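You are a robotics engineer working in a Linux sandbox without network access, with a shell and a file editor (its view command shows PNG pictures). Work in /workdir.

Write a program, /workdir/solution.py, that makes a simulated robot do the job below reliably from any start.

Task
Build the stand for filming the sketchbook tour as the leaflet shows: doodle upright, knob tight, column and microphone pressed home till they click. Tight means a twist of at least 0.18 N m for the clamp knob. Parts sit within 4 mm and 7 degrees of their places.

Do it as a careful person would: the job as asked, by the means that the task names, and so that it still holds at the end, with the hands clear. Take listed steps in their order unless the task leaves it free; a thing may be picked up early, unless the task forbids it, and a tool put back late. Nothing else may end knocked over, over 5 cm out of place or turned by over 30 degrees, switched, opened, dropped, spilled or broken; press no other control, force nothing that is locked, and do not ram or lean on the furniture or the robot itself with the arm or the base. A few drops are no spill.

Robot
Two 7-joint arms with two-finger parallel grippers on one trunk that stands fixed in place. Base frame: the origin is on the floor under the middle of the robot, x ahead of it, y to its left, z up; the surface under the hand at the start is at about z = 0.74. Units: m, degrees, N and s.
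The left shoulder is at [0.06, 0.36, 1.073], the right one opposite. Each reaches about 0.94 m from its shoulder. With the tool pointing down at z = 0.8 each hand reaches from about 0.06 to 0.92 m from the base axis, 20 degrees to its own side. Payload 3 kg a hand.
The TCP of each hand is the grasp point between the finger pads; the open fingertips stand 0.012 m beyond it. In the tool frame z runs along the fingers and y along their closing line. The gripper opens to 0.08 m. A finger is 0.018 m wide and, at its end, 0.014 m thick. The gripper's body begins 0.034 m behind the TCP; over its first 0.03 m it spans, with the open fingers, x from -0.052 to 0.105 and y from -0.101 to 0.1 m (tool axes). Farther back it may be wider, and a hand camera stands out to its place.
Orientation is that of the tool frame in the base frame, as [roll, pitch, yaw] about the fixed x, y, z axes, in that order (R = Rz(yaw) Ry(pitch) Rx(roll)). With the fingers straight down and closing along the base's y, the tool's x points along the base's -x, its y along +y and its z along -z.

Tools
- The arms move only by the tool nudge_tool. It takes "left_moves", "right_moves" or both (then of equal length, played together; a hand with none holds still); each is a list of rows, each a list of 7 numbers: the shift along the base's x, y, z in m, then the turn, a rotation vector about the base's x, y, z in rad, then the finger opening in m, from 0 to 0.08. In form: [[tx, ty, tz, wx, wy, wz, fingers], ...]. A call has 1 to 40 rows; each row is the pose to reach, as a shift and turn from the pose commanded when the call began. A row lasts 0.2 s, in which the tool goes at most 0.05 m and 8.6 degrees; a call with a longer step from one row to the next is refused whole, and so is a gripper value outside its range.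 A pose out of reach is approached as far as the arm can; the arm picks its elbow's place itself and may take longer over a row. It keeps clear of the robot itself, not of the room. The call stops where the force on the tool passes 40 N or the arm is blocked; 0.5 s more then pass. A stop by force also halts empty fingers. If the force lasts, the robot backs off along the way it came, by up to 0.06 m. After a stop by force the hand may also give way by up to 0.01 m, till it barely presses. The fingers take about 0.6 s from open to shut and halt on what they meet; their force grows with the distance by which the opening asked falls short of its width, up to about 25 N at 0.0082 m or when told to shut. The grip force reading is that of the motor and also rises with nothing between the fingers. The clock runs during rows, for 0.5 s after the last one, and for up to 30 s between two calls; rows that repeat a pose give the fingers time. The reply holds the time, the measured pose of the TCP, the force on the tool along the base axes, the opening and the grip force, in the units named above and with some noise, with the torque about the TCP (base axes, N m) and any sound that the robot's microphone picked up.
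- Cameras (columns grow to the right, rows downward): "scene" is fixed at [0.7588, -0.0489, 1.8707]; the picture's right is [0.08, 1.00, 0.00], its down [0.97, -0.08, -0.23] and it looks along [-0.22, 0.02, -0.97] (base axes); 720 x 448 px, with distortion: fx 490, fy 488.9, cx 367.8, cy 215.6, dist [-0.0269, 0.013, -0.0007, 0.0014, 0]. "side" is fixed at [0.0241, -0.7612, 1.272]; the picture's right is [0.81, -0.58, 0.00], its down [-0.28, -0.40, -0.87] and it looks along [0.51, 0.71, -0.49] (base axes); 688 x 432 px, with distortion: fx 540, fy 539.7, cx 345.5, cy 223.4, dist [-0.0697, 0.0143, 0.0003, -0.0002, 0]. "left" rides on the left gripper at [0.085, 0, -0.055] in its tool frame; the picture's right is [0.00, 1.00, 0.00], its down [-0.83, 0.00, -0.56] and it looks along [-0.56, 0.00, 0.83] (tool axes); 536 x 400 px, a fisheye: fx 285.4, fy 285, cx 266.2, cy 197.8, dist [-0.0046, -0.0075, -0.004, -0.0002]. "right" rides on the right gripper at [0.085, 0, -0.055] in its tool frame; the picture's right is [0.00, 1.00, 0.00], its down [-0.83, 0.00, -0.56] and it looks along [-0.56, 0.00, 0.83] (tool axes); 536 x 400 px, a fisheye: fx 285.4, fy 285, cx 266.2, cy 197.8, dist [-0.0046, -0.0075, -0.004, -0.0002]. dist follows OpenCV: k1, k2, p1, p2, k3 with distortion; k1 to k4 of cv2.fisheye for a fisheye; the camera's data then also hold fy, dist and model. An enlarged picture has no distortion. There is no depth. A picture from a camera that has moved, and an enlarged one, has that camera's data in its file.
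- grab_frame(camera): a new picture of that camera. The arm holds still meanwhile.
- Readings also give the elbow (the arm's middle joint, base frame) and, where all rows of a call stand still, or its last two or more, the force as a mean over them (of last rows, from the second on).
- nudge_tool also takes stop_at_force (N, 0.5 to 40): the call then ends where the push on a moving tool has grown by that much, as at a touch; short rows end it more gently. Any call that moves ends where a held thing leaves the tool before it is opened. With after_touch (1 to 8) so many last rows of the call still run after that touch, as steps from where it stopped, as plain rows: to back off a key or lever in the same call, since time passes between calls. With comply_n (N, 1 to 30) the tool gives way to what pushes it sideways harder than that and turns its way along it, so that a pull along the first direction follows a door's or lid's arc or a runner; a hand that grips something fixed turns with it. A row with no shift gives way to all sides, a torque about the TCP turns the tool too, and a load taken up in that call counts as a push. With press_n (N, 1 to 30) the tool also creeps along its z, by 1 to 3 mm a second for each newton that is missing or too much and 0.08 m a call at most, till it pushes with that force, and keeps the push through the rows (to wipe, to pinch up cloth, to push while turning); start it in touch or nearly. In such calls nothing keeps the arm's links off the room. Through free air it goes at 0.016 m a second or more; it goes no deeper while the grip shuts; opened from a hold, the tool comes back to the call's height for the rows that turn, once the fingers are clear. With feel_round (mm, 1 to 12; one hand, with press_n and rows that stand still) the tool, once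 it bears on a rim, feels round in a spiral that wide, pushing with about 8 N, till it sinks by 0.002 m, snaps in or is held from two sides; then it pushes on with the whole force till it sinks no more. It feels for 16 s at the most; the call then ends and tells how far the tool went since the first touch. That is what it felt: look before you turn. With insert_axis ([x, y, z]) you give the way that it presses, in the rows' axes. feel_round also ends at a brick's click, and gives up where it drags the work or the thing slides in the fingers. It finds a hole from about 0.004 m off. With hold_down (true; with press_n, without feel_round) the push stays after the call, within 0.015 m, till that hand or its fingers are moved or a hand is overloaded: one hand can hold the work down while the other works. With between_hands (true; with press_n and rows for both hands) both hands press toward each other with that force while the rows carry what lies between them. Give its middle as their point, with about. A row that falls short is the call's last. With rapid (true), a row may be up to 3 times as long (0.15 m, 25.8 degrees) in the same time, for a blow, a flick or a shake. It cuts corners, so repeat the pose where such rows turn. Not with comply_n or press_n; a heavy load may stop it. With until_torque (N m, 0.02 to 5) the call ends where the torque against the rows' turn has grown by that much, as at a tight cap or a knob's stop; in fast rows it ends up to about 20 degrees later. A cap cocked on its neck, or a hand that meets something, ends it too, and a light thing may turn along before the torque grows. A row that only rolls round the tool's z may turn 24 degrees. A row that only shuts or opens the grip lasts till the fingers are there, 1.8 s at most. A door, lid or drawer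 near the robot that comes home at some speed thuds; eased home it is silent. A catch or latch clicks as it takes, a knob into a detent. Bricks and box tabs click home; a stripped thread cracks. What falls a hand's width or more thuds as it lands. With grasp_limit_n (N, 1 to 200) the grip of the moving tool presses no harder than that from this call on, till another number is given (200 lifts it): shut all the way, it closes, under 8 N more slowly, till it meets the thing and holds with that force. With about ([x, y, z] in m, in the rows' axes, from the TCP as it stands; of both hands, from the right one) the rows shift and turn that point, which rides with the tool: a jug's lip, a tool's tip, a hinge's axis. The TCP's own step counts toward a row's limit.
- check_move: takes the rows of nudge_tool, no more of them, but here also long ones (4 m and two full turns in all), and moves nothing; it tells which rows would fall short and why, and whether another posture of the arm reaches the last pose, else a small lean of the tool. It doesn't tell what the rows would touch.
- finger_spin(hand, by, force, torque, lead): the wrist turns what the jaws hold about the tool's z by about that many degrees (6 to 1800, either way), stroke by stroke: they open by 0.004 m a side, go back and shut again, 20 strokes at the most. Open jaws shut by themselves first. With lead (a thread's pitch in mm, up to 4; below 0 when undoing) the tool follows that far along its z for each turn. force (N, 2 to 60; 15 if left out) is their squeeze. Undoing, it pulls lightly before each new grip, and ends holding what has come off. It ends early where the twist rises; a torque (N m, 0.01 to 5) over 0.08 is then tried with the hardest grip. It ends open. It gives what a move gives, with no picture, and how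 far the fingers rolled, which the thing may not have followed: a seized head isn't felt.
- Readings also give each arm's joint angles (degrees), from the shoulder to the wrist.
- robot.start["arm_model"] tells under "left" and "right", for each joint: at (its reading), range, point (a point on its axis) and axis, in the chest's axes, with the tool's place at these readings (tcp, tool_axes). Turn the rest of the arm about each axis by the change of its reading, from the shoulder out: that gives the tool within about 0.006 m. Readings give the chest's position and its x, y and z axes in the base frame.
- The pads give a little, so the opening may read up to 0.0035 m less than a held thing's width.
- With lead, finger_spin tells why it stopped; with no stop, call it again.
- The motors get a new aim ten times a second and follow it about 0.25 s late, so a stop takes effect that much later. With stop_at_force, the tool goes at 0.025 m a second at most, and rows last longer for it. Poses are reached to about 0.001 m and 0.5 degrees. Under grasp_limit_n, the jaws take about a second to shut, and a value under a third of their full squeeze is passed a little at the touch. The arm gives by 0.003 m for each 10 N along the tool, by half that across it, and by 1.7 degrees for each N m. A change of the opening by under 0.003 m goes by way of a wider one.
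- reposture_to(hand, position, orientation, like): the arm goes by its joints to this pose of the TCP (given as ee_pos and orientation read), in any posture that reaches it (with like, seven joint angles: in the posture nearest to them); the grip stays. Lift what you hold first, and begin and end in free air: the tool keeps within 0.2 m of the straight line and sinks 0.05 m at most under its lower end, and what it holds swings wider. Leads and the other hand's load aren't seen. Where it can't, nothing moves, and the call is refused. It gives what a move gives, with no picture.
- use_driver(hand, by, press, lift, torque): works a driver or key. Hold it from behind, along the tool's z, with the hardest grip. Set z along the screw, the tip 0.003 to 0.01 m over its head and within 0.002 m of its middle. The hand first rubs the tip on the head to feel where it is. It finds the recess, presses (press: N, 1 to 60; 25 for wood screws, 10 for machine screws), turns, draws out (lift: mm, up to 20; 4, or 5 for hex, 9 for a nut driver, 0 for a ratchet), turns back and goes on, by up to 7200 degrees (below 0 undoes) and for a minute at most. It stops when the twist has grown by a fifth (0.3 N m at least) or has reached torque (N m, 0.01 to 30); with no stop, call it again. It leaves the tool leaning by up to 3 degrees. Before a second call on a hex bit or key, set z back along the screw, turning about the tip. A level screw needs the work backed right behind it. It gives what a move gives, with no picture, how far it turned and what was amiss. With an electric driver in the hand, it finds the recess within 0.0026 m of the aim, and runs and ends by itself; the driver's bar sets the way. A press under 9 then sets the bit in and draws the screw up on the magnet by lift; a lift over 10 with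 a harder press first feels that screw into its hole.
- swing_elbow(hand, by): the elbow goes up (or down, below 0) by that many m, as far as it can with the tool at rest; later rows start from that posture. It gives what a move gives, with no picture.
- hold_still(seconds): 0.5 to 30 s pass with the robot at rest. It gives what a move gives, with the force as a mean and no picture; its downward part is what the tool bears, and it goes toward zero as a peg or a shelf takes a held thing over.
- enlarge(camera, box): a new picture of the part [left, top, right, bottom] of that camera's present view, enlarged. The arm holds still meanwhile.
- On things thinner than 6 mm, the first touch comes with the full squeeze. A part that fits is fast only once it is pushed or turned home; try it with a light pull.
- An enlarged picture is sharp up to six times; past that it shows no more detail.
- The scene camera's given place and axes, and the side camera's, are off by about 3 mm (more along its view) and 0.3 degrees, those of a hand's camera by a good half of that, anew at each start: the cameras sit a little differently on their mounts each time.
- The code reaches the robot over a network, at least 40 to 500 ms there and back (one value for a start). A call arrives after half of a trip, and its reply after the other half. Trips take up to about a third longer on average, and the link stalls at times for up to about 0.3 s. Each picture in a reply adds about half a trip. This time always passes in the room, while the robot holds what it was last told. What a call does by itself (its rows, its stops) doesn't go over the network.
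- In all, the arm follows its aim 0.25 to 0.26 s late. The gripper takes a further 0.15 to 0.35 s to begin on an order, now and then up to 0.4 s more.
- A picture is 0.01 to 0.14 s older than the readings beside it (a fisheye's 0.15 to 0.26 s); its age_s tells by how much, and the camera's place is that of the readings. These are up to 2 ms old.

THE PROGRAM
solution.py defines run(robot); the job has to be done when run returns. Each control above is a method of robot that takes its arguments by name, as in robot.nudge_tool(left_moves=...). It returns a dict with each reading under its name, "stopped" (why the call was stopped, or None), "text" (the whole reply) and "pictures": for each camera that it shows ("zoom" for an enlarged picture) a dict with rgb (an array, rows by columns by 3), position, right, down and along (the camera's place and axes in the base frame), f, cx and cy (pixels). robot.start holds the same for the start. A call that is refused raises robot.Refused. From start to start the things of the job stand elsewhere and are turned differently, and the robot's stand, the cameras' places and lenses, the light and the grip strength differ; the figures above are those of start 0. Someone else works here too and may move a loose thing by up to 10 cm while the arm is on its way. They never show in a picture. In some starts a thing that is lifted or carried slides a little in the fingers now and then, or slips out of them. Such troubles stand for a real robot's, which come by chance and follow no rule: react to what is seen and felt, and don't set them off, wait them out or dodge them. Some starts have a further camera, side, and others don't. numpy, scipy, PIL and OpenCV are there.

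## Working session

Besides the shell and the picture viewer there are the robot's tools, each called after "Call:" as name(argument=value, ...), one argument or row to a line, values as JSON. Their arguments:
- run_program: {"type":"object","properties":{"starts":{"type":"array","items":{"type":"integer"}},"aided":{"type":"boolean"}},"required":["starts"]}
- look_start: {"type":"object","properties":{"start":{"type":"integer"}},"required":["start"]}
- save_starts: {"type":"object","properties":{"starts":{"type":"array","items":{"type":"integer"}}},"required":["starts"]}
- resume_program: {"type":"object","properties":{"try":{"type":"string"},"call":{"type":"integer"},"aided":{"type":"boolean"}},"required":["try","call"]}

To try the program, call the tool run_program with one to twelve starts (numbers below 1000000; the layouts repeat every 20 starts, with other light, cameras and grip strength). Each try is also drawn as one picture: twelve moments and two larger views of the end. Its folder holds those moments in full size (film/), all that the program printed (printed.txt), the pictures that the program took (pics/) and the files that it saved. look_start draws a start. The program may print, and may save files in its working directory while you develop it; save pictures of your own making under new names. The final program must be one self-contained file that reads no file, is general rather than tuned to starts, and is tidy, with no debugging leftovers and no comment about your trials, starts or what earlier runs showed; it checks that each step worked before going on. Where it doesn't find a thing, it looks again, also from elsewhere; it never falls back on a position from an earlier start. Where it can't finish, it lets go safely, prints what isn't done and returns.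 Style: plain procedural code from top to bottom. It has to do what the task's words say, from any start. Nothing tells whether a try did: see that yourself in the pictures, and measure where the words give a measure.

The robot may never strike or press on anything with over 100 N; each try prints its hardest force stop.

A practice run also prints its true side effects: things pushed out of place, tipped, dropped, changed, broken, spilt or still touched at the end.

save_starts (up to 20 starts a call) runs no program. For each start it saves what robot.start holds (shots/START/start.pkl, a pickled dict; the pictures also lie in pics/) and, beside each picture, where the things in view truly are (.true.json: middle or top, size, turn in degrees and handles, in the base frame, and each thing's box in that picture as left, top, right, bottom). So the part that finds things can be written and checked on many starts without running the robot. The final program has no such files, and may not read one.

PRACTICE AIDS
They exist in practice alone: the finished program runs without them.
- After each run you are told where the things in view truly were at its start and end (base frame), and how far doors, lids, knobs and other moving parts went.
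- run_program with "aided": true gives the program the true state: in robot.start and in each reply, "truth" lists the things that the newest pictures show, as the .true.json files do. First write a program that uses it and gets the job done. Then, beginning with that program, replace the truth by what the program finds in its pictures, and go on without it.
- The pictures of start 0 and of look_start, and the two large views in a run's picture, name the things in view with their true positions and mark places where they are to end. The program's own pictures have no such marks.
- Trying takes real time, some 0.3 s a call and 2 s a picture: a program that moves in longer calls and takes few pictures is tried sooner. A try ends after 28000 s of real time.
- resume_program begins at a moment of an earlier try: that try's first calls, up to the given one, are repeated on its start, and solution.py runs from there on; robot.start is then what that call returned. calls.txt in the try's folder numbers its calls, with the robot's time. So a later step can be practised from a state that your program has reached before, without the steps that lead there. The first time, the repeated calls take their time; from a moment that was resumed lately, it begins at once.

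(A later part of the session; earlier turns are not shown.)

```bash
cd /workdir && cat dev/p5_plan.py
```

```text
# ---------------------------------------------------------------- choosing how to hold a part

# What a part sits on, its place there (mm), and the height above its place at which it meets the stand (mm).
SEATS = {
    'battery': ('base', (55.2, -62.1, 16.3), 5.5),
    'rest': ('base', (-30, 0, 14.3), 8),
    'book': ('rest', (0, 0, 17.2), 3.5),
    'column': ('base', (70.7, 0, 17.4), 26.3),
    'long spacer': ('column', (0, 0, 30.2), 149.1),
    'ring light': ('column', (0, 0, 90.2), 89.1),
    'short spacer': ('column', (0, 0, 112.2), 67.1),
    'arm': ('column', (0, 0, 147.2), 32.1),
    'knob': ('column', (0, 0, 169.2), 10.1),
    'microphone': ('arm', (-48, 0, 10), 6.8),
    'camera': ('arm', (-100.3, 0, -6), 16),
}
SLEEVES = ('long spacer', 'ring light', 'short spacer', 'arm')
SAGGING = ('ring light', 'arm')

# Middle of a hold (mm), direction in which the fingers close (degrees from x), width (mm),
# how far the TCP may stay short of the middle (mm, the first is best), and what speaks against the hold.
HOLDS = {
    'battery': [((x, 0, 10), 90, 30, (11.5, 14), abs(x) / 12) for x in (0, 12, 20)] + [((0, 0, 10), 0, 64, (11.5, 14), 2)],
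    'rest': [((0, y, 4), 0, 58, (10, 12, 15), y / 10) for y in (0, 14)] + [((0, 35.7, 14), 0, 58.4, (4, 9), 2.5)],
    'book': [((0, y, 1), 0, 49, (5.5, 8.8, 12), abs(y) / 10) for y in (0, 12, -12)],
    'column': [((0, 0, z), 90, 16, (3, 6, 8), abs(z - 90) / 25) for z in (90, 105, 75, 115, 60, 150, 156)],
    'long spacer': [((0, 0, z), 90, 26, (0, 4, 8), 0.3 * k) for k, z in enumerate((50, 55, 40, 30))],
    'ring light': [((x, 0, 5.5), 90, 16, (8.5, 11), 0.3 * k) for k, x in enumerate((-38, -28))]
    + [((-100 + 42 * np.cos(a), 42 * np.sin(a), 7.4), np.degrees(a), 16, (6.5, 9), 2.5)
       for a in np.radians([45, -45, 90, -90])],
    'short spacer': [((0, 0, z), 90, 26, (0, 4, 8), 0.3 * k) for k, z in enumerate((30, 25, 17.5))],
    'arm': [((x, 0, 4.8), 90, 21.6, (9.2, 11.5), 0.5 * k) for k, x in enumerate((-50, -34, -62, -26))]
    + [((-100, 0, 2.5), 90, 65.6, (11.3,), 3)],
    'knob': [((0, 0, 11), 90, 31, (3.7, 6.5), 0)],
    'microphone': [((0, 0, 28.5), 90, 21.2, (3.7, 7), 0)],
    'camera': [((0, 0, 24), 90, 56, (6, 10), 0), ((0, 0, 24), 0, 40, (6, 10), 0.5)],
}


def seat(job, name):
    parent, place, _ = SEATS[name]
    return job.where[parent] @ pose(np.array(place) * MM)


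def equals(name, T):
    """The poses that are as good as T; the book has a way up."""
    return [T] if name == 'book' else twins(name, T)


def grips(name):
    """All ways to hold a part: what speaks against each, the tool's pose in the part's frame, and the width."""
    found = []
    for middle, across, width, shorts, cost in HOLDS[name]:
        site = pose(np.array(middle) * MM, (0, 0, across - 90))
        for pitch in [quarter + more for quarter in range(0, 360, 90) for more in (-30, -15, -7.5, 0, 7.5, 15, 30, 45)]:
            for flip in (0, 180):
                T = site @ pose(turn=(0, pitch, 0)) @ DOWN @ pose(turn=(0, 0, flip))
                collar_hidden = name in ('ring light', 'arm') and inverse(T)[0, 3] < 0
                found += [(cost + 0.8 * k + (pitch % 90 != 0) + 4 * collar_hidden, backed(T, short * MM), width * MM)
                          for k, short in enumerate(shorts)]
    return [np.array(column) for column in zip(*found)]


def strain(hand, poses, steepest):
    """How awkward each of many tool poses is for an arm."""
    lean = np.degrees(np.arccos(np.clip(-poses[..., 2, 2], -1, 1)))
    wrist = poses[..., :2, 3] - 0.207 * poses[..., :2, 2] - (0.06, 0.36 * HANDS[hand])
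    yaw = np.arctan2(-poses[..., 1, 0] - poses[..., 0, 1], poses[..., 1, 1] - poses[..., 0, 0])
    twist = (np.degrees(yaw - np.arctan2(wrist[..., 1], wrist[..., 0])) + 40 * HANDS[hand] + 180) % 360 - 180
    reach = np.linalg.norm(wrist, axis=-1)
    cost = (lean / 32) ** 2 + (twist / 140) ** 4 + (twist / 200) ** 2 + (reach / 0.76) ** 6
    return np.where((lean < steepest) & (reach < 0.81), cost, np.inf)


def fall_for(name, hold):
    """How far over its place a sleeve has to be let go, for the hand to stay clear of the column."""
    middles, halves = gripper_boxes(0.04)
    lines = [(0, 0, 179.3), (3, 0, 179.3), (-3, 0, 179.3), (8, 8, 168), (8, -8, 168), (-8, 8, 168), (-8, -8, 168)]
    depths = np.arange(0, 90, 1.5)
    points = (np.array(lines)[:, None] - depths[:, None] * UP - SEATS[name][1]) * MM
    inside = (abs(carry(inverse(hold), points)[:, :, None] - middles[:6]) < halves[:6] + 1.2 * MM).all(3).any((0, 2))
    return (depths[inside].max() + 1.5) * MM if inside.any() else 0.0


def crowding(job, poses, opening, exact, rough):
    """What speaks against some tool poses for their nearness to things; infinite if one would touch."""
    boxes, least = gripper_boxes(opening), 12 * MM
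    for T in poses:
        least = min(least, box_gap(job, T, *boxes, rough, False, 12 * MM))
        if least < 2 * MM or box_gap(job, T, *boxes, exact, True, 2 * MM) < 0.9 * MM:
            return np.inf
    return (12 - least / MM) ** 2 / 25


def rate_pick(job, hand, T, width, exact, rough):
    """The cost of taking a part with this tool pose, and the opening for it."""
    for extra, room in [(0, 14 * MM), (1, 8 * MM)]:
        opening = min(WIDE, width + room)
        cost = crowding(job, [backed(T, by) for by in (0, 0.02, 0.045, HOVER)], opening, exact, rough)
        if cost < np.inf and all(arm_fits(job, hand, backed(T, by), rough) for by in (0, HOVER)):
            return cost + extra + 3 * job.shunned.count(sign_of(hand, T)), opening
    return np.inf, None


def rate_place(job, hand, T, width, exact, rough, rise):
    """The cost of letting go of a part with this tool pose, coming from so far above."""
    stops = [T, shifted(T, rise * UP), backed(T, 0.02), backed(T, 0.04)]
    cost = crowding(job, stops, min(WIDE, width + 7 * MM), exact, rough)
    if cost < np.inf and all(arm_fits(job, hand, stop, rough) for stop in stops[:2]):
        return cost + 3 * job.shunned.count(sign_of(hand, T)), None
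    return np.inf, None


def cheapest(costs, rate, bound):
    """Cost, number and detail of the best option under a bound, rating no more of them than needed."""
    best = np.inf, None, None
    for k in np.argsort(costs):
        if costs[k] >= min(bound, best[0]):
            break
        extra, detail = rate(k)
        if costs[k] + extra < min(bound, best[0]):
            best = costs[k] + extra, k, detail
    return best


def rolled(poses, degrees):
    """Tool poses tipped about the TCP, so that one finger stands higher than the other."""
    out = poses.copy()
    axes = unit(np.cross(poses[..., :3, 1], UP)).reshape(-1, 3)
    turns = Rotation.from_rotvec(axes * np.radians(degrees)).as_matrix().reshape(poses.shape[:-2] + (3, 3))
    out[..., :3, :3] = turns @ poses[..., :3, :3]
    return out


def surroundings(job, name, poses):
    """Points on the well known and on the roughly known things near some poses of a part."""
    known = [other for other in job.where if other in job.fitted or 'board' in other]
    clouds = [np.concatenate([carry(job.where[other], MODELS[other]['shell']) for other in known]),
              obstacles(job, known + [name])]
    tree = cKDTree(np.array(poses)[:, :2, 3])
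    return [points[tree.query(points[:, :2])[0] < reach] for points, reach in zip(clouds, (0.33, 0.5))]


def plan_move(job, name, goals, onto_stand, like=None):
    """The easiest hand and grip that take a part from where it lies to one of some poses, or None.

    With like, only that plan's hand and grips that are turned about as its are weighed."""
    start = job.where[name]
    exact, rough = surroundings(job, name, [start])
    at_pick = np.concatenate([exact, carry(start, MODELS[name]['shell'])]), rough
    at_place = surroundings(job, name, goals)
    costs, holds, widths = grips(name)
    ends = np.array([T for goal in goals for T in equals(name, goal)])
    picks, places = np.array(equals(name, start)) @ holds[:, None], ends @ holds[:, None]
    rolls = np.array([0, 8, -8, 15, -15] if name == 'column' else [0, 7, -7])
    roll_costs = np.repeat(abs(rolls) / 5, picks.shape[1])
    picks = np.concatenate([rolled(picks, roll) for roll in rolls], axis=1)
    if like:
        roll_costs = np.where(np.einsum('ijkl,kl->ij', picks[..., :3, :3], like.pick[:3, :3]) > 2.8, roll_costs, np.inf)
    falls = np.zeros(places.shape[:2])
    if onto_stand and name in SLEEVES:
        for k, twin in np.argwhere((places[..., 2, 2] < 0.05) & np.isfinite(roll_costs + costs[:, None]).any(1)[:, None]):
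            same = np.flatnonzero(ends[:twin, 2, 2] * ends[twin, 2, 2] > 0)
            falls[k, twin] = falls[k, same[0]] if len(same) else fall_for(name, inverse(goals[0]) @ places[k, twin])
    places[..., 2, 3] += falls
    rise = (SEATS[name][2] + 15) * MM if onto_stand else 0.03
    choices = []
    for hand in [like.hand] if like else HANDS:
        pick_costs = strain(hand, picks, 92) + roll_costs
        place_costs = strain(hand, places, 3 if onto_stand and name == 'knob' else 92) + falls / (5 * MM)
        least = costs + pick_costs.min(1) + place_costs.min(1)
        choices += [(least[k], k, hand, pick_costs[k], place_costs[k]) for k in np.flatnonzero(least < np.inf)]
    best, bound = None, 22
    for least, k, hand, pick_costs, place_costs in sorted(choices, key=lambda choice: choice[0]):
        if least >= bound:
            break
        place_cost, j, _ = cheapest(
            place_costs, lambda j: rate_place(job, hand, places[k, j], widths[k], *at_place, rise - falls[k, j]),
            bound - costs[k] - pick_costs.min())
        pick_cost, i, opening = cheapest(
            pick_costs, lambda i: rate_pick(job, hand, picks[k, i], widths[k], *at_pick), bound - costs[k] - place_cost)
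        if pick_cost < np.inf:
            bound = costs[k] + pick_cost + place_cost
            goal = goals[j * len(goals) // len(ends)]
            best = SimpleNamespace(name=name, hand=hand, grip=inverse(ends[j] @ holds[k]) @ goal, width=widths[k],
                                   pick=picks[k, i], opening=opening, goal=goal, onto_stand=onto_stand,
                                   fall=falls[k, j], cost=bound)
    return best


def sign_of(hand, T):
    """A coarse name for a tool pose, by which one that failed is known again."""
    return hand, *np.rint(T[:3, 3] / 0.02), *np.rint(2 * T[:3, 0])


def free_places(job, name, turn, apart=0.0):
    """Poses, so far apart from the stand, in which a part that is turned so has room: the best for each of some yaws."""
    things = obstacles(job, [name])
    stand = job.where['base'][:3, 3]
    spots = np.array([(x, y, 0) for x in np.arange(0.36, 0.72, 0.02) for y in np.arange(-0.6, 0.55, 0.02)
                      if cv2.pointPolygonTest(job.table_top, (x, y), True) > 0.03])
    spots[:, 2] = level_at(job, spots)
    trees = {z: cKDTree(things[things[:, 2] > z + 2 * MM, :2]) for z in set(spots[:, 2])}
    places = []
    for yaw in range(0, 360 if any(turn) else PERIOD[name] or 1, 45):
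        T = pose(turn=(0, 0, yaw)) @ resting(name, turn)
        feet = spots[:, None] + carry(T, MODELS[name]['shell'][::1 + len(MODELS[name]['shell']) // 60])
        room = np.zeros(len(spots))
        for z, tree in trees.items():
            room[spots[:, 2] == z] = tree.query(feet[spots[:, 2] == z, :, :2], distance_upper_bound=0.2)[0].min(1)
        away = np.linalg.norm(spots[:, :2] - stand[:2], axis=1)
        room *= (level_at(job, feet) == spots[:, 2:]).all(1) & (spots[:, 2] < job.table + 0.01) & (away > apart)
        merit = np.minimum(room, 0.07) - 0.15 * abs(spots[:, 0] - 0.5) - 0.05 * abs(away - 0.3)
        if room.max() > 12 * MM:
            places.append(shifted(T, spots[np.argmax(np.where(room > 12 * MM, merit, -1))]))
    return places


def turns_to_rest_in(name):
    return TUMBLES[name] if name == 'column' else [(0, 0, 0)] + TUMBLES[name]


def imagined(job, where, fitted=()):
    """A copy of the job in which some parts are elsewhere."""
    return SimpleNamespace(**{**vars(job), 'where': {**job.where, **where}, 'fitted': [*job.fitted, *fitted]})


def pick_cost(job, name):
    """How hard it is to take a part at all, up to a limit."""
    start = job.where[name]
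    exact, rough = surroundings(job, name, [start])
    costs, holds, widths = grips(name)
    picks = np.array(equals(name, start)) @ holds[:, None]
    found = 12
    for hand in HANDS:
        def rate(k):
            hold, twin = divmod(k, picks.shape[1])
            return rate_pick(job, hand, picks[hold, twin], widths[hold], exact, rough)
        found = min(found, cheapest((costs[:, None] + strain(hand, picks, 92)).ravel(), rate, found)[0])
    return found


def plan_clearing(job):
    """A move that takes a part out of the way before the growing stand keeps the hands from it, or None."""
    later = job
    for name in PARTS:
        if name in job.fitted:
            continue
        if name in job.where and name not in job.cleared and pick_cost(later, name) > pick_cost(job, name) + 4:
            places = free_places(job, name, (0, 0, 0), 0.22)
            plan = plan_move(job, name, places, False) if places else None
            if plan:
                job.cleared.append(name)
                return plan
        later = imagined(later, {name: seat(later, name)}, [name])
    return None


def plan_fitting(job, name):
    """The next move of a part: to its place, or where that is hard, to a spot from which it is easier."""
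    best = plan_move(job, name, [seat(job, name)], True)
    bound = best.cost - 4 if best else np.inf
    for turn in turns_to_rest_in(name):
        places = free_places(job, name, turn) if bound > 5 else []
        first = plan_move(job, name, places, False) if places else None
        if first:
            then = plan_move(imagined(job, {name: first.goal}), name, [seat(job, name)], True)
            cost = 0.5 * first.cost + (then.cost if then else 30 - 20 * first.goal[2, 2])
            if cost < bound:
                best, bound = first, cost
        if best and not any(turn):
            break
    if best is None:
        raise Setback('no grip takes the %s toward its place' % name)
    return best
```

```bash
cd /workdir && cat dev/p6_job.py dev/dbg.py
```

```text
# ---------------------------------------------------------------- picking up

def replan(job, plan):
    """The plan brought up to date with what has been seen since."""
    goals = [seat(job, plan.name) if plan.onto_stand else plan.goal]
    fresh = plan_move(job, plan.name, goals, plan.onto_stand, plan)
    if fresh is None or fresh.cost > plan.cost + 4:
        fresh = plan_fitting(job, plan.name) if plan.onto_stand else plan_move(job, plan.name, goals, False)
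    if fresh is None:
        raise Setback('no grip takes the %s' % plan.name)
    return fresh


def side_look(job, plan):
    """A view of a part from beside the way that the hand will take to it."""
    start = tool(job, plan.hand)[:3, 3]
    beside = [plan.pick @ pose((x, y, -z)) for z in (0.11, 0.15) for x, y in [(0, 0.08), (0, -0.08), (0.06, 0), (-0.05, 0)]]
    beside[:2] = sorted(beside[:2], key=lambda T: np.linalg.norm(T[:3, 3] - start))
    view = view_from(job, plan.hand, beside + [backed(plan.pick, 0.11)],
                     outline_points(plan.name, job.where[plan.name], 45 * MM))
    if view is None:
        job.shunned.append(sign_of(plan.hand, plan.pick))
        raise Setback('there is no room to look at the %s' % plan.name)
    return view


def pick_up(job, plan):
    """Measures a part from two sides, takes it and lifts it."""
    name = plan.name
    views = [side_look(job, plan)]
    for _ in range(3):
        if not recognise(job, views, name):
            raise Setback('the %s is not where it was' % name)
        if len(views) == 1:
            refresh_neighbours(job, views[0], name)
        plan = replan(job, plan)
        hand = plan.hand
        job.opening[hand] = plan.opening
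        if len(views) > 1 and arrived(job, hand, backed(plan.pick, HOVER), 12 * MM, 10):
            break
        travel(job, hand, backed(plan.pick, HOVER))
        views.append(hand_view(job, hand, outline_points(name, job.where[name], 10 * MM)))
    else:
        raise Setback('no grip on the %s holds good' % name)
    set_fingers(job, hand, plan.opening)
    settle(job, hand, backed(plan.pick, HOVER - 0.025))
    if feel(job, hand, plan.pick) and not arrived(job, hand, plan.pick, 2 * MM, 2):
        job.shunned.append(sign_of(hand, plan.pick))
        raise Setback('the fingers met something on their way to the %s' % name)
    view = hand_view(job, hand, outline_points(name, job.where[name], 6 * MM))
    score, T = best_fit([view], name, [job.where[name]], (2, 2, 1, 1, 1, 3), FINE)
    if score < 0.8 * SURE:
        raise Setback('the %s is no longer between the fingers' % name)
    set_fingers(job, hand, 0)
    if abs(job.readings[hand + '_opening'] - plan.width + MM) > 3.5 * MM:
        job.shunned.append(sign_of(hand, plan.pick))
        raise Setback('the fingers did not close on the %s' % name)
    now = tool(job, hand)
    off = inverse(now) @ plan.pick
    plan.grip = pose(off[:3, 3] * [1, 0, 1], np.degrees(turn_between(np.eye(4), off)) * [0, 1, 0]) @ plan.grip
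    job.held = plan
    del job.where[name]
    _, score, T = measure_grip(job, (1, 0.6, 0.3, 0.5, 1, 0.5))
    if score > SURE:
        plan.grip = inverse(now) @ T
    lift(job)


def lift(job):
    """Raises the held part straight up, clear of its place if it is there."""
    name, hand = job.held.name, job.held.hand
    rise = 0.045
    if SEATS[name][0] in job.fitted:
        x, y, z = (inverse(seat(job, name)) @ tool(job, hand) @ job.held.grip)[:3, 3]
        if np.hypot(x, y) < 15 * MM:
            rise = (SEATS[name][2] + 15) * MM - z
    if feel(job, hand, shifted(tool(job, hand), rise * UP), 12):
        raise Setback('the %s does not come free' % name)


# ---------------------------------------------------------------- putting down

def bring(job, goal, height):
    """The tool pose that holds the part so high over a pose."""
    return shifted(goal, height * UP) @ inverse(job.held.grip)


def height_over(job, goal):
    return (tool(job, job.held.hand) @ job.held.grip)[2, 3] - goal[2, 3]


def let_go(job):
    """Opens the fingers a little and draws them back."""
    held, job.held = job.held, None
    job.where[held.name] = tool(job, held.hand) @ held.grip
    set_fingers(job, held.hand, min(WIDE, held.width + 7 * MM))
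    if feel(job, held.hand, backed(tool(job, held.hand), 0.04)):
        raise Setback('the fingers caught on the %s' % held.name)


def hover_over(job, goal, height):
    """Carries the held part to so high over a pose and measures how it sits in the fingers there."""
    for _ in range(3):
        travel(job, job.held.hand, bring(job, goal, height))
        check_grip(job)
        if arrived(job, job.held.hand, bring(job, goal, height), 8 * MM, 5):
            return
    raise Setback('the %s does not keep still in the fingers' % job.held.name)


def put_down(job, goal):
    """Sets the held part down on the table or a board."""
    hover_over(job, goal, 0.03)
    settle(job, job.held.hand, bring(job, goal, 0.02))
    feel(job, job.held.hand, bring(job, goal, -4 * MM), 3, 2 * MM)
    let_go(job)


def put_aside(job):
    """Sets the held part down on a free spot that suits the grip it is in."""
    held = job.held
    for turn in turns_to_rest_in(held.name):
        goals = np.array([T for place in free_places(job, held.name, turn) for T in twins(held.name, place)])
        if len(goals):
            places, near = goals @ inverse(held.grip), surroundings(job, held.name, goals)
            best = cheapest(strain(held.hand, places, 92),
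                            lambda k: rate_place(job, held.hand, places[k], held.width, *near, 0.03), 22)[1]
            if best is not None:
                return put_down(job, goals[best])
    raise Setback('there is no room to put the %s down' % held.name)


# ---------------------------------------------------------------- fitting

TIGHT = 0.3
PITCH = 1.0
PLAY = {'book': 1.2, 'rest': 1.8, 'knob': 1.8, 'microphone': 1.8}


def refit_parent(job, hand, name):
    """Measures what a part is to sit on, with the hand that brings it."""
    parent, _, entry = SEATS[name]
    reach = max(0.04, MODELS[name]['radius']) if parent != 'base' else 0.09
    view = hand_view(job, hand, carry(seat(job, name), entry * MM * UP + reach * AROUND))
    start = job.where[parent]
    score, T = best_fit([view], parent, [start], (0.4, 0.4, 0.15, 0.02, 0.02, 0.02), FINE)
    moved_score, moved = best_fit([view], parent, [start], (4, 4, 0.15, 0.02, 0.02, 2))
    if moved_score > score + 0.08:
        score, T = moved_score, moved
    if score < SURE:
        view = hand_view(job, hand, outline_points('base', job.where['base']))
        if best_fit([view], 'base', [job.where['base']], (1, 1, 0.5, 0.1, 0.1, 0.5), FINE)[0] < SURE:
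            raise Setback('the stand is not where it was')
    elif parent == 'base' or distance(start, T) > 2.5 * MM:
        move_stand(job, T @ inverse(start) @ job.where['base'])
    else:
        job.where[parent] = T


def press(job, force, rows, **options):
    """Pushes the held part straight down with a force."""
    hand = job.held.hand
    play(job, hand, [tool(job, hand)] * rows, press_n=force, insert_axis=[0, 0, -1], **options)


def lower(job, goal, until):
    """Lowers the held part by touch while it yields. Tells whether it got down to a height."""
    hand = job.held.hand
    for _ in range(5):
        before = height_over(job, goal)
        feel(job, hand, shifted(tool(job, hand), (job.held.fall - before - 2 * MM) * UP), 7, 4 * MM if before > 0.04 else 2 * MM)
        if height_over(job, goal) < until:
            return True
        if before - height_over(job, goal) < 0.5 * MM:
            break
    return False


def slip_in(job, goal, until):
    """Lowers the held part into its place. Where it meets a rim, it is lifted a little and tried to each side."""
    name, hand = job.held.name, job.held.hand
    step = PLAY.get(name, 2.5) * MM
    offsets = [far * step * np.array([np.cos(a), np.sin(a), 0])
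               for far, first in [(1, 0), (1.75, 30), (2.2, 0)] for a in np.radians(first + np.array([0, 180, 60, 240, 120, 300]))]
    for offset in offsets:
        if lower(job, goal, until):
            return True
        height = height_over(job, goal)
        if height < (SEATS[name][2] - 16) * MM:
            break
        feel(job, hand, shifted(tool(job, hand), 2.5 * MM * UP), 12)
        feel(job, hand, bring(job, shifted(goal, offset), height + 2.5 * MM))
    press(job, 10, 10, feel_round=2)
    return height_over(job, goal) < until or lower(job, goal, until)


def click_home(job, goal):
    """Presses the held part down until it is heard to click."""
    job.sounds = ''
    if not slip_in(job, goal, 4.5 * MM):
        return False
    for force in (15, 22, 30):
        press(job, force, 8)
        if 'snap' in job.sounds or 'click' in job.sounds:
            return True
    return False


def screw_tight(job, goal):
    """Sets the knob on the thread and turns it until the twist is well over what counts as tight."""
    if not slip_in(job, goal, 8.7 * MM):
        return False
    hand = job.held.hand
    for _ in range(3):
        reply = call(job, 'finger_spin', hand=hand, by=1440, force=20, torque=TIGHT, lead=PITCH)
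        if reply['stopped']:
            break
    if 'torque asked for' in str(reply['stopped']):
        return True
    let_go(job)
    raise Setback('the knob does not come tight')


def in_place(name, T, goal):
    """Whether a pose is that of a seated part; the ring light and the arm sag on the column until they are clamped."""
    apart = distance(nearest_twin(name, T, goal), goal)
    return apart < 3.5 * MM and misfit(name, T, goal)[1] < (11 if name in SAGGING else 5.5)


def sits_well(job, hand, name):
    """Whether a part that was let go is seen in its place. It is noted where it is."""
    goal = seat(job, name)
    points = outline_points(name, goal, 10 * MM)
    starts = [goal @ pose((0, 0, 0.2 * MM * sag), (0, -sag, 0)) for sag in ((0, 2.5, 5, 8) if name in SAGGING else (0,))]
    views = [hand_view(job, hand, points)]
    score, T = best_fit(views, name, starts, (2, 2, 2, 2, 2, 5), FINE)
    if score < 0.5 or not in_place(name, T, goal):
        views += views_round(job, hand, points, 0.17, [(-50, 0), (50, 0)])
        score, T = best_fit(views, name, starts + [job.where[name], shifted(goal, 6 * MM * UP)], (4, 4, 4, 6, 6, 8))
    if score > SURE and not in_place(name, T, goal):
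        job.where[name] = T
        measure_stand(job, hand)
        goal = seat(job, name)
    job.where[name] = T
    return score > SURE and in_place(name, T, goal)


def put_in_place(job):
    held = job.held
    name, hand, entry = held.name, held.hand, SEATS[held.name][2] * MM
    for attempt in range(3):
        if attempt:
            lift(job)
        hover_over(job, seat(job, name), entry + 15 * MM)
        refit_parent(job, hand, name)
        goal = seat(job, name)
        settle(job, hand, bring(job, goal, entry + 4 * MM))
        if name in ('column', 'microphone'):
            home = click_home(job, goal)
        elif name == 'knob':
            home = screw_tight(job, goal)
        else:
            home = slip_in(job, goal, held.fall + 2 * MM)
        if home:
            break
    else:
        raise Setback('the %s does not go home' % name)
    let_go(job)
    if not sits_well(job, hand, name):
        job.last_seen[name] = middle_of(name, goal)
        raise Setback('the %s does not sit in its place' % name)
    job.fitted.append(name)
    for settled in SAGGING + (name,) if name == 'knob' else [] if name in SAGGING else [name]:
        job.where[settled] = seat(job, settled)


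def move_part(job, plan):
    if plan.onto_stand and plan.name == 'column':
        measure_stand(job, plan.hand)
    pick_up(job, plan)
    if job.held.onto_stand:
        put_in_place(job)
    else:
        put_down(job, job.held.goal)


def free_hands(job):
    """Puts down what is held and draws the fingers back from whatever they are near."""
    if job.held:
        lift(job)
        put_aside(job)
    for hand in HANDS:
        if hand not in job.parked:
            if job.opening[hand] == 0:
                set_fingers(job, hand, min(WIDE, job.readings[hand + '_opening'] + 8 * MM))
            if hand_gap(job, tool(job, hand), WIDE, obstacles(job)) < 20 * MM:
                feel(job, hand, backed(tool(job, hand), 0.06), 8)


def fit_part(job, name):
    """Gets one part into its place, taking stock and starting afresh after each setback."""
    doubtful = None if name in job.where else name
    for _ in range(12):
        moving = doubtful or name
        try:
            if doubtful:
                free_hands(job)
                take_stock(job)
                find_again(job, doubtful)
                doubtful, moving = None, name
            plan = (plan_clearing(job) if name == 'column' else None) or plan_fitting(job, name)
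            moving = plan.name
            move_part(job, plan)
        except Setback as setback:
            print('Setback:', setback)
            doubtful = moving
        if name in job.fitted:
            return
    raise Setback('the %s could not be fitted' % name)


# ---------------------------------------------------------------- the job

def begin(job):
    """Takes both hands out of the scene camera's way and finds the things."""
    for hand in HANDS:
        move(job, hand, shifted(tool(job, hand), (-0.05, 0, 1.1 - tool(job, hand)[2, 3])))
        park(job, hand)
    for _ in range(4):
        try:
            return survey(job)
        except Setback as setback:
            print('Setback:', setback)
    raise Setback('the things on the table are not to be made out')


def look_over(job):
    """Looks at the finished stand from two sides. Tells which parts are not seen in their places."""
    hand = nearer_hand(job.where['base'][:3, 3])
    measure_stand(job, hand)
    points = np.concatenate([outline_points(name, job.where[name]) for name in PARTS])
    views = list(views_round(job, hand, points, 0.26, [(-70, 15), (70, 15)]))
    astray = []
    for name in PARTS:
        score, T = best_fit(views, name, [seat(job, name)], (1.5, 1.5, 1.5, 1.5, 1.5, 3), FINE)
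        if score < 0.2 or not in_place(name, T, seat(job, name)):
            astray.append(name)
    return astray


def withdraw(job):
    """Sets down whatever is held and takes both hands clear."""
    for _ in range(3):
        try:
            free_hands(job)
            for hand in HANDS:
                park(job, hand)
            return
        except Setback as setback:
            print('Setback:', setback)


def run(robot):
    job = SimpleNamespace(robot=robot, readings=dict(robot.start), sounds='', table=0.74, table_top=None, where={},
                          last_seen={}, fitted=['base'], cleared=[], held=None, clutter=np.zeros((0, 3)), parked=set(),
                          shunned=[], arms={hand: read_arm(robot.start, hand) for hand in HANDS},
                          opening={hand: WIDE for hand in HANDS}, gain={hand: np.ones(3) for hand in HANDS},
                          mount={camera: np.eye(4) for camera in ('left', 'right', 'scene')})
    try:
        begin(job)
        for name in PARTS:
            if name not in job.fitted:
                fit_part(job, name)
        print(look_over(job))
    except Setback as setback:
        print('Giving up:', setback)
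    withdraw(job)
    missing = [name for name in PARTS if name not in job.fitted]
    print('Not fitted: ' + ', '.join(missing) if missing else 'The stand is built.')


# ---- development hooks (not part of the final program)
import pickle, time, traceback, os
np.set_printoptions(suppress=True, precision=2, linewidth=200)
cv2.setNumThreads(1)
_LOG = {}
def log(*a):
    if 'f' not in _LOG: _LOG['f'] = open('log.txt', 'a')
    print(*a, file=_LOG['f'], flush=True)
_call, _best_fit, _plan_move, _run, _hand_view = call, best_fit, plan_move, run, hand_view
_NAMES = {'base':'filming stand base','battery':'battery pack','rest':'book rest','book':'open doodle book','column':'square column','long spacer':'long spacer','ring light':'ring light','short spacer':'short spacer','arm':'camera arm','knob':'clamp knob','microphone':'microphone','camera':'small camera'}
def call(job, control, **a):
    _LOG['job'] = job
    r = _call(job, control, **a)
    _LOG['n'] = _LOG.get('n', 0) + 1
    if 'truth' in r: _LOG.setdefault('truth', {}).update({t['name']: t for t in r['truth']})
    if control not in ('enlarge', 'check_move'):
        h = a.get('hand') or ('left' if 'left_moves' in a else 'right')
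        extra = {k: v for k, v in a.items() if 'moves' not in k and k not in ('hand',)}
        odd = {k: v for k, v in r.items() if not k.startswith(('left_', 'right_', 'chest', 'left j', 'right j')) and k not in ('text', 'time', 'pictures', 'truth') and v}
        log('  #%d t%.1f' % (_LOG['n'], r.get('time', 0)), control[:5], h[0], len(a.get(h + '_moves', [])), extra or '', (unfold(h, tool(job, h)) * [1e3, 1e3, 1e3, 1, 1, 1]).round(1), 'F', r[h + '_wrist_force'], 'o', r[h + '_opening'], 'q', np.round(r[h + '_joint angles']).astype(int), str(odd).replace('the force on the tool changed by as much as was asked; the commanded pose now lies', 'touch') if odd else '')
    elif control == 'check_move' and 'fall short' in r['text']: log('  check:', r['text'][:200])
    return r
def _overlay(view, items, r=10):
    im = np.ascontiguousarray((255 * np.clip(view['rgb'] / 255, 0, 1) ** 0.8).astype(np.uint8))
    for model, T in items:
        idx, out = visible_edges(view, model, T)
        for p, o in zip(project(view, carry(T, model['points'][idx])), out): cv2.circle(im, (int(p[0] * 16), int(p[1] * 16)), r, (255, 0, 255) if o else (0, 255, 255), -1, cv2.LINE_AA, 4)
    return im[..., ::-1]
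def hand_view(job, hand, points):
    v = _hand_view(job, hand, points); v['n'] = _LOG['n']; v['tool'] = tool(job, hand); v['opening'] = job.readings[hand + '_opening']
    names = {id(m): k for k, m in MODELS.items()}
    os.makedirs('v', exist_ok=True)
    pickle.dump(dict(v, rgb=cv2.imencode('.jpg', np.clip(v['rgb'] / job.gain[hand], 0, 255).round().astype(np.uint8), [1, 97])[1], gain=job.gain[hand], slopes={}, blockers=[(names[id(m)], T) for m, T in v['blockers'] if id(m) in names]), open('v/%03d.pkl' % v['n'], 'wb'))
    return v
def best_fit(views, name, starts, spread, *a, **k):
    t = time.process_time(); score, T = _best_fit(views, name, starts, spread, *a, **k)
    who = traceback.extract_stack()[-2].name; m = MODELS[name]['middle']; tr = _LOG.get('truth', {}).get(_NAMES.get(name))
    ax = k.get('axes', a[1] if len(a) > 1 else np.eye(3))
    log('fit', who, name, 'v', [v.get('n') for v in views], 'x%d' % len(starts), 'score %.2f' % score, 'moved', ax.T @ (carry(T, m) - carry(starts[0], m)) / MM, ax.T @ np.degrees(turn_between(starts[0], T)), 'err', ((carry(T, m) - tr['centre']) / MM).round(1) if tr else '', '%.1fs' % (time.process_time() - t))
    if who != 'refresh_neighbours' and 'n' in views[-1]:
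        cv2.imwrite('v/%03d_%s_%s.jpg' % (views[-1]['n'], who, name.replace(' ', '')), _overlay(views[-1], [(MODELS[name], T)]))
        pickle.dump(dict(name=name, views=[v['n'] for v in views], starts=starts, T=T, score=score, who=who, spread=spread, axes=ax), open('v/%03d_%s_%s.fit' % (views[-1]['n'], who, name.replace(' ', '')), 'wb'))
    return score, T
def plan_move(job, name, *a, **k):
    t = time.process_time(); p = _plan_move(job, name, *a, **k)
    log('plan', name, p and (p.hand, 'stand' if p.onto_stand else 'ASIDE', 'cost %.1f' % p.cost, 'tcp', (inverse(p.grip)[:3, 3] / MM).round(1), 'pick', unfold(p.hand, p.pick)[3:].round(), 'place', unfold(p.hand, p.goal @ inverse(p.grip))[3:].round(), 'fall', p.fall / MM), '%.1fs' % (time.process_time() - t))
    return p
def _save(job, tag):
    pickle.dump(({k: v for k, v in vars(job).items() if k not in ('robot', 'readings')}, {k: dict(p, rgb=np.zeros(p['rgb'].shape[:2] + (0,))) for k, p in job.robot.start['pictures'].items()}, _LOG['n']), open('state_%03d_%s.pkl' % (_LOG['n'], tag.replace(' ', '')), 'wb'))
_fit_part, _put_in_place, _begin, _height_over, _scene_view, _sightings = fit_part, put_in_place, begin, height_over, scene_view, sightings
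def fit_part(job, name):
    if job.held and RESUME: put_in_place(job); return
    _save(job, name); log('=====', name, 'at call', _LOG['n'], 'cpu %.0f' % time.process_time())
    return _fit_part(job, name)
def put_in_place(job):
    _save(job, 'held' + job.held.name)
    r = _put_in_place(job)
    tr = _LOG.get('truth')
    if tr:
        t = lambda n: tr[_NAMES[n]]
        B = pose(np.array(t('base')['centre']) - MODELS['base']['middle'] * UP, (0, 0, t('base').get('yaw', t('base').get('turn', 0)) + 90)); W = {'base': B}
        for n in job.fitted[1:]: W[n] = W[SEATS[n][0]] @ pose(np.array(SEATS[n][1]) * MM)
        if len(job.fitted) == 2: log('truth', t('base'))
        log('TRUE', 'base', t('base')['centre'], t('base').get('yaw'), '; '.join('%s %s %s' % (n[:4], ((t(n)['centre'] - middle_of(n, W[n])) / MM).round(1), t(n).get('yaw')) for n in job.fitted[1:] if len(job.fitted) == 12 or n in job.fitted[-1:] + ['column']))
    return r
def height_over(job, goal):
    h = _height_over(job, goal); D = inverse(goal) @ tool(job, job.held.hand) @ job.held.grip
    if _LOG.get('h') != _LOG['n']: log('   over', (D[:3, 3] / MM).round(1), np.degrees(turn_between(np.eye(4), D)).round(1))
    _LOG['h'] = _LOG['n']
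    return h
def scene_view(job):
    v = _scene_view(job); os.makedirs('v', exist_ok=True)
    cv2.imwrite('v/%03d_scene.jpg' % _LOG['n'], np.clip(v['rgb'], 0, 255).astype(np.uint8)[..., ::-1], [1, 92])
    pickle.dump(dict(v, rgb=None, blockers=[]), open('v/%03d_scene.pkl' % _LOG['n'], 'wb'))
    return v
def sightings(view, name, *a, **k):
    t = time.process_time(); r = _sightings(view, name, *a, **k)
    log('sight', name, view.get('n', 'scene'), [('%.2f' % s, middle_of(name, T).round(3).tolist(), round(float(T[2, 2]), 1)) for s, T in r[:2]], '%.1fs' % (time.process_time() - t))
    return r
def _init(self, *a): Exception.__init__(self, *a); log('SETBACK', *a)
Setback.__init__ = _init
RESUME = None
def begin(job):
    if RESUME:
        state, pictures, _LOG['n'] = pickle.load(open(RESUME, 'rb')); _LOG['job'] = job
        vars(job).update(state); job.robot.start['pictures'] = pictures
        return
    _begin(job)
    log('survey', {k: (T[:3, 3] / MM).round(1).tolist() for k, T in job.mount.items()}, job.gain, 'cpu %.0f' % time.process_time())
_read_arm = read_arm
def read_arm(start, hand):
    return None if RESUME else _read_arm(start, hand)
def run(robot):
    _LOG.clear()
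    try: _run(robot)
    except Exception:
        log(traceback.format_exc()); print(traceback.format_exc()[-600:])
    log('cpu %.0f' % time.process_time())
```

```bash
cd /workdir && sed -n 282,326p dev/p2_see.py; cat lg.sh ed.py; cat dev/refit.py dev/t_plan.py dev/t_cal.py; ls runs; ls /workdir
```

```text
        strength = np.maximum(np.linalg.norm(c * gx + s * gy, axis=2) - np.linalg.norm(s * gx - c * gy, axis=2), 0)
        response = cv2.dilate(np.float32(shown * strength ** 2 / (strength ** 2 + 0.1 ** 2)), np.ones((3, 3)))
        layers[k] = np.ascontiguousarray(cv2.GaussianBlur(response, (0, 0), 1.2)[::2, ::2])
    tone = tones(rgb[::2, ::2])
    for colour in set(model['colours']):
        layers[colour] = np.float32(likeness(tone, colour, view['leeway']) * shown[::2, ::2])
    grid = grid[::2, ::2]
    main = max(set(model['colours']), key=lambda colour: (model['colours'][model['skin_face']] == colour).sum())
    whole = dict(view, f=1.0, centre=np.array([50.0, 50.0]), rgb=np.empty((100, 100, 0)), blockers=[])
    side = max(8, int((eye[2] - z) * min(0.25 / cell, 1.2 / height)))
    found = []
    for top in range(rim, grid.shape[0] - rim, side):
        for left in range(rim, grid.shape[1] - rim, side):
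            rows, columns = min(side, grid.shape[0] - rim - top), min(side, grid.shape[1] - rim - left)
            if layers[main][top - rim // 2:top + rows + rim // 2, left - rim // 2:left + columns + rim // 2].sum() < 8:
                continue
            anchor = grid[top + rows // 2, left + columns // 2]

            def average(points, keys, weights):
                flat = eye + (points - eye) * ((level - eye[2]) / (points[:, 2:] - eye[2]))
                steps = np.clip(np.rint((flat - anchor)[:, :2] / cell), -rim, rim).astype(int) + [top, left]
                total = np.zeros((rows, columns), np.float32)
                for (i, j), key, weight in zip(steps, keys, np.float32(weights / weights.sum())):
                    total += weight * layers[key][i:i + rows, j:j + columns]
                return total

            for turn, yaws in lies:
                lying = resting(name, turn)
                for yaw in yaws:
                    T = pose((anchor[0], anchor[1], z), (0, 0, yaw)) @ lying
                    index, outline = visible_edges(whole, model, T)
                    points, colours, shares = visible_skin(whole, model, T)
                    if len(index) < 8 or len(points) < 4:
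                        continue
                    run = model['tangents'][index] @ T[:3, :3].T
                    edge = carry(T, model['points'][index])
                    run -= (edge - eye) * run[:, 2:] / (edge[:, 2:] - eye[2])
                    angles = np.arctan2(run[:, 0], -run[:, 1])
                    bins = np.rint(angles / (np.pi / 8)).astype(int) % 8
                    lengths = np.linalg.norm(run, axis=1) * np.where(outline, 1, 0.5)
                    lengthwise = np.cos(2 * angles - np.angle(lengths @ np.exp(2j * angles))) > 0
                    shares = shares / np.sqrt([shares[colours == colour].sum() for colour in colours])
                    score = average(points, colours, shares)
                    for some in (lengthwise, ~lengthwise):
                        score *= np.sqrt(average(edge[some], bins[some], lengths[some]))
#!/bin/bash
# lg.sh RUN [grep-pattern] [width]: compact log
sed -e 's/ q \[[^]]*\]//; s/array(//g; s/np.float64//g; s/ \+/ /g; s/stop_at_force/saf/' -e "s/{'saf': \([0-9.]*\), 'comply_n': 30}/f\1/; s/'stopped': //; s/.stopped in row \([0-9]*\) ([a-z]* hand): touch on the row[^'\"]*'s[^\"]*\"/T\1/; s/nudge //; s/'insert_axis': \[0, 0, -1\]//; s/\[ /[/g; s/ \]/]/g; s/ [0-9.]*s$//" /workdir/runs/$1/log.txt | grep -E "${2:-.}" | cut -c1-${3:-190}
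def sub(f,a,b):
    f='/workdir/dev/'+f;s=open(f).read(); assert s.count(a)==1,(f,a,s.count(a)); open(f,'w').write(s.replace(a,b))
def func(f,name,new):
    import re
    f='/workdir/dev/'+f;s=open(f).read();m=re.search(r'^def %s\(.*?(?=^\S|\Z)'%name,s,re.S|re.M)
    a=m.start();m2=re.search(r'\n\n\n|\Z',s[a:]);b=a+m2.start()
    end='\n' if b==len(s) else ''
    open(f,'w').write(s[:a]+new.strip('\n')+end+s[b:] if new.strip() else s[:a]+s[b+3:])
exec(open('/workdir/dev/off.py').read())
cv2.setNumThreads(1)
np.set_printoptions(suppress=True,precision=2,linewidth=200)
def load(run,n):
    v=pickle.load(open(f'/workdir/runs/{run}/v/{n:03d}.pkl','rb'))
    v['rgb']=cv2.imdecode(v['rgb'],1).astype(np.float32)*np.float32(v['gain'])
    v['leeway']=2.5;v['named']=v['blockers'];v['blockers']=[(MODELS[k],T) for k,T in v['named']]+gripper_blockers(v)
    return v
def gripper_blockers(v):
    return [(gripper_model(v['opening']),v['tool'])] if 'gripper_model' in globals() else [(build_model([finger(s,v['opening']) for s in (1,-1)],20),v['tool'])]
def loadfit(path):
    f=pickle.load(open(path,'rb'));run=path.split('/')[-3];f['V']=[load(run,n) for n in f['views']];return f
_V={}
def old_views(key):
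    if not _V:
        V=pickle.load(open('/workdir/runs/004_start0/views.pkl','rb'));_V['V']=V;_V['m']={}
        for h in ('left','right'):
            W=[make_view(x[3],h) for x in V if x[0]=='base' and x[1]==h]
            B,_V['m'][h]=fit_with_camera(W,MODELS['base'],true_pose(0,'base',MODELS),(20,20,10,.1,.1,5))
    out=[]
    for x in _V['V']:
        if x[0] in key:
            v=make_view(x[3],x[1]);v['T']=v['T']@_V['m'][x[1]];out.append(v)
    return out
def refit(name,mk,D,groups,stiff={},reaches=(2,2,1.5,1.5,1,1,1,.7,.7,.7,.5,.5)):
    D=dict(D);D0=dict(D)
    def make(d): return mk(SimpleNamespace(**d))
    def verts(d): return np.concatenate([r.reshape(-1,3) for c,r in make(d)])
    def jac(m):
        V0=verts(D);ends=[]
        for p,t in zip(m['points'],unit(m['tangents'])):
            q=V0-p;s=q@t;off=np.linalg.norm(q-s[:,None]*t,axis=1)
            a=np.argmin(np.where((off<1e-7)&(s<0),-s,9));b=np.argmin(np.where((off<1e-7)&(s>0),s,9));ends.append((a,b,-s[a]/(s[b]-s[a])))
        a,b,w=np.array(ends).T;a=a.astype(int);b=b.astype(int);J=[]
        for k in D:
            dv=(verts({**D,k:D[k]+1e-3})-V0)/1e-6;J.append(dv[a]*(1-w[:,None])+dv[b]*w[:,None])
        return np.array(J)
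    G=[[[dict(v,blockers=[b for b in v['blockers'] if b[0] is not MODELS[name]]) for v in V],T,T.copy(),sp] for V,T,sp in groups]
    for reach in reaches:
        m=build_model(make(D),1.0);J=jac(m);n=len(D);pr=np.array([stiff.get(k,0.3) for k in D]);H=np.diag(pr);g=pr*np.array([D0[k]-D[k] for k in D])*MM;rs=[]
        for e in G:
            e[1]=fit(e[0],m,e[1],(3,3,3,2,2,2),(reach,)*2) if reach>9 else e[1]
            ab=carry(e[1],m['middle']);K=np.diag((MM/(np.array(e[3])*([MM]*3+[np.pi/180]*3)))**2)
            AA=K.copy();Ar=K@np.concatenate([carry(e[2],m['middle'])-ab,turn_between(e[1],e[2])]);AF=np.zeros((6,n));FF=np.zeros((n,n));Fr=np.zeros(n)
            for w in e[0]:
                A,r,wt,idx=edge_equations(w,m,e[1],reach*MM,ab)
                if not len(r): continue
                wt=wt/(1+(r/(reach*MM*.4))**2);rs.append(np.sqrt((wt*r*r).sum()/wt.sum())/MM)
                F=np.einsum('pij,ij->ip',J[:,idx],A[:,:3]@e[1][:3,:3])
                AA+=A.T@(A*wt[:,None]);Ar+=A.T@(wt*r);AF+=A.T@(F*wt[:,None]);FF+=F.T@(F*wt[:,None]);Fr+=F.T@(wt*r)
            H+=FF-AF.T@np.linalg.solve(AA,AF);g+=Fr-AF.T@np.linalg.solve(AA,Ar);e[4:]=[(AA,Ar,AF,ab)]
        x=np.linalg.solve(H,g)
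        for e in G:
            AA,Ar,AF,ab=e[4];e[1]=nudged(e[1],np.linalg.solve(AA,Ar-AF@x),ab)
        for i,k in enumerate(D): D[k]+=x[i]/MM
    m=build_model(make(D))
    print(name,'rms %.3f'%np.mean(rs),{k:round(float(v),2) for k,v in D.items()})
    for e in G: print('  moved',(e[1][:3,3]-e[2][:3,3])/MM,np.degrees(turn_between(e[2],e[1])),'z %.1f'%(e[1][2,3]/MM),'score',np.array([agreement([v],m,e[1]) for v in e[0]]))
    return m,G
exec(open('/workdir/dev/off.py').read())
for f in ('p3_robot','p4_find','p5_plan'): exec(open(f'/workdir/dev/{f}.py').read())
np.set_printoptions(suppress=True,precision=1,linewidth=200)
def mkjob(s):
    st=pickle.load(open(f'/workdir/shots/{s}/start.pkl','rb'))
    job=SimpleNamespace(arms={h:read_arm(st,h) for h in HANDS},readings=st,table=0.74,fitted=['base'],held=None,clutter=np.zeros((0,3)),shunned=[],cleared=[])
    job.where={n:true_pose(s,n,MODELS) for n in MODELS if true_pose(s,n,MODELS) is not None}
    job.table_top=cv2.convexHull(np.float32(np.concatenate([carry(T,MODELS[n]['shell']) for n,T in job.where.items() if n!='leaflet'])[:,:2]))
    if 'leaflet' in job.where: job.where['leaflet']=job.where['leaflet']@pose(MODELS['leaflet']['middle']*[1,1,0])
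    else: job.where['leaflet']=job.where['base']@pose((0.27,0,0))
    return job
if __name__=='__main__':
  for s in map(int,sys.argv[1:]):
    job=mkjob(s);o=[]
    for n in PARTS:
        while n=='column':
            t=time.time();p=plan_clearing(job);o.append('CLEAR %s %.0fs'%(p and (p.name,round(p.cost,1)),time.time()-t))
            if not p: break
            job.where[p.name]=p.goal
        for _ in range(3):
            t=time.time()
            try: p=plan_fitting(job,n) if n in job.where else None
            except Setback: p=None
            if not p or p.cost>3.5 or time.time()-t>3 or not p.onto_stand or p.fall or _: o.append('%s:'%n[:5]+('%s%s %.1f z%.0f,x%.0f ln%.0f f%.0f'%('' if p.onto_stand else 'ASIDE ',p.hand[0],p.cost,inverse(p.grip)[2,3]/MM,inverse(p.grip)[0,3]/MM,lean_of(p.pick),p.fall/MM) if p else 'NONE' if n in job.where else '?')+' %.0fs'%(time.time()-t))
            if not p or p.onto_stand: break
            job.where[n]=p.goal
        job.where[n]=seat(job,n);job.fitted.append(n)
    print(s,' | '.join(o),flush=True)
exec(open('/workdir/dev/refit.py').read())
import os,re
def calviews(run):
    st=pickle.load(open(sorted(glob.glob(f'/workdir/runs/{run}/state_*battery.pkl'))[0],'rb'))[0]
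    ns=sorted(int(os.path.basename(f)[:3]) for f in glob.glob(f'/workdir/runs/{run}/v/[0-9][0-9][0-9].pkl'))[:8]
    V=[load(run,n) for n in ns]
    return st,{'left':V[:4],'right':V[4:]}
if __name__=='__main__':
  for run in sys.argv[1:]:
    st,V=calviews(run);B=st['where']['base'];true=pose(np.round(B[:3,3]*[100,100,0])/100+[0,0,0.74])
    for h in V:
        W=[dict(v,rgb=v['rgb']*np.float32(st['gain'][h]),blockers=v['blockers'][-1:]) for v in V[h]]
        o=[]
        for sp,start in [((20,20,10,.01,.01,5),shifted(true,(.002,.002,0))),((20,20,.01,.01,.01,5),shifted(true,(.002,.002,0))),((.01,.01,.01,.01,.01,.01),true)]:
            T,m=fit_with_camera(W,MODELS['base'],start,sp)
            tcp=carry(m,(0,-0.039,0.093))-(0,-0.039,0.093)
            o.append('B%s m%s r%s s%.2f'%(((T[:3,3]-true[:3,3])/MM).round(1),(m[:3,3]/MM).round(1),np.degrees(turn_between(np.eye(4),m)).round(2),np.mean([agreement([dict(v,T=v['T']@m)],MODELS['base'],T) for v in W])))
        print(run[-11:],h[0],' | '.join(o).replace('[ ','[').replace('  ',' '),flush=True)
001_start0
003_start0
004_start0
004_start4
005_start1
005_start12
005_start16
005_start18
005_start2
005_start5
005_start8
005_start9
006_start1
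006_start4
007_start1
008_start1
009_start1
010_start1
011_start1
012_start1
013_start21
013_start22
013_start24
014_start21
014_start22
014_start24
015_start21
015_start23
015_start24
015_start25
__pycache__
dev
ed.py
lg.sh
mk.sh
mont.py
pics
runs
shots
solution.py
start0
truth.py
```

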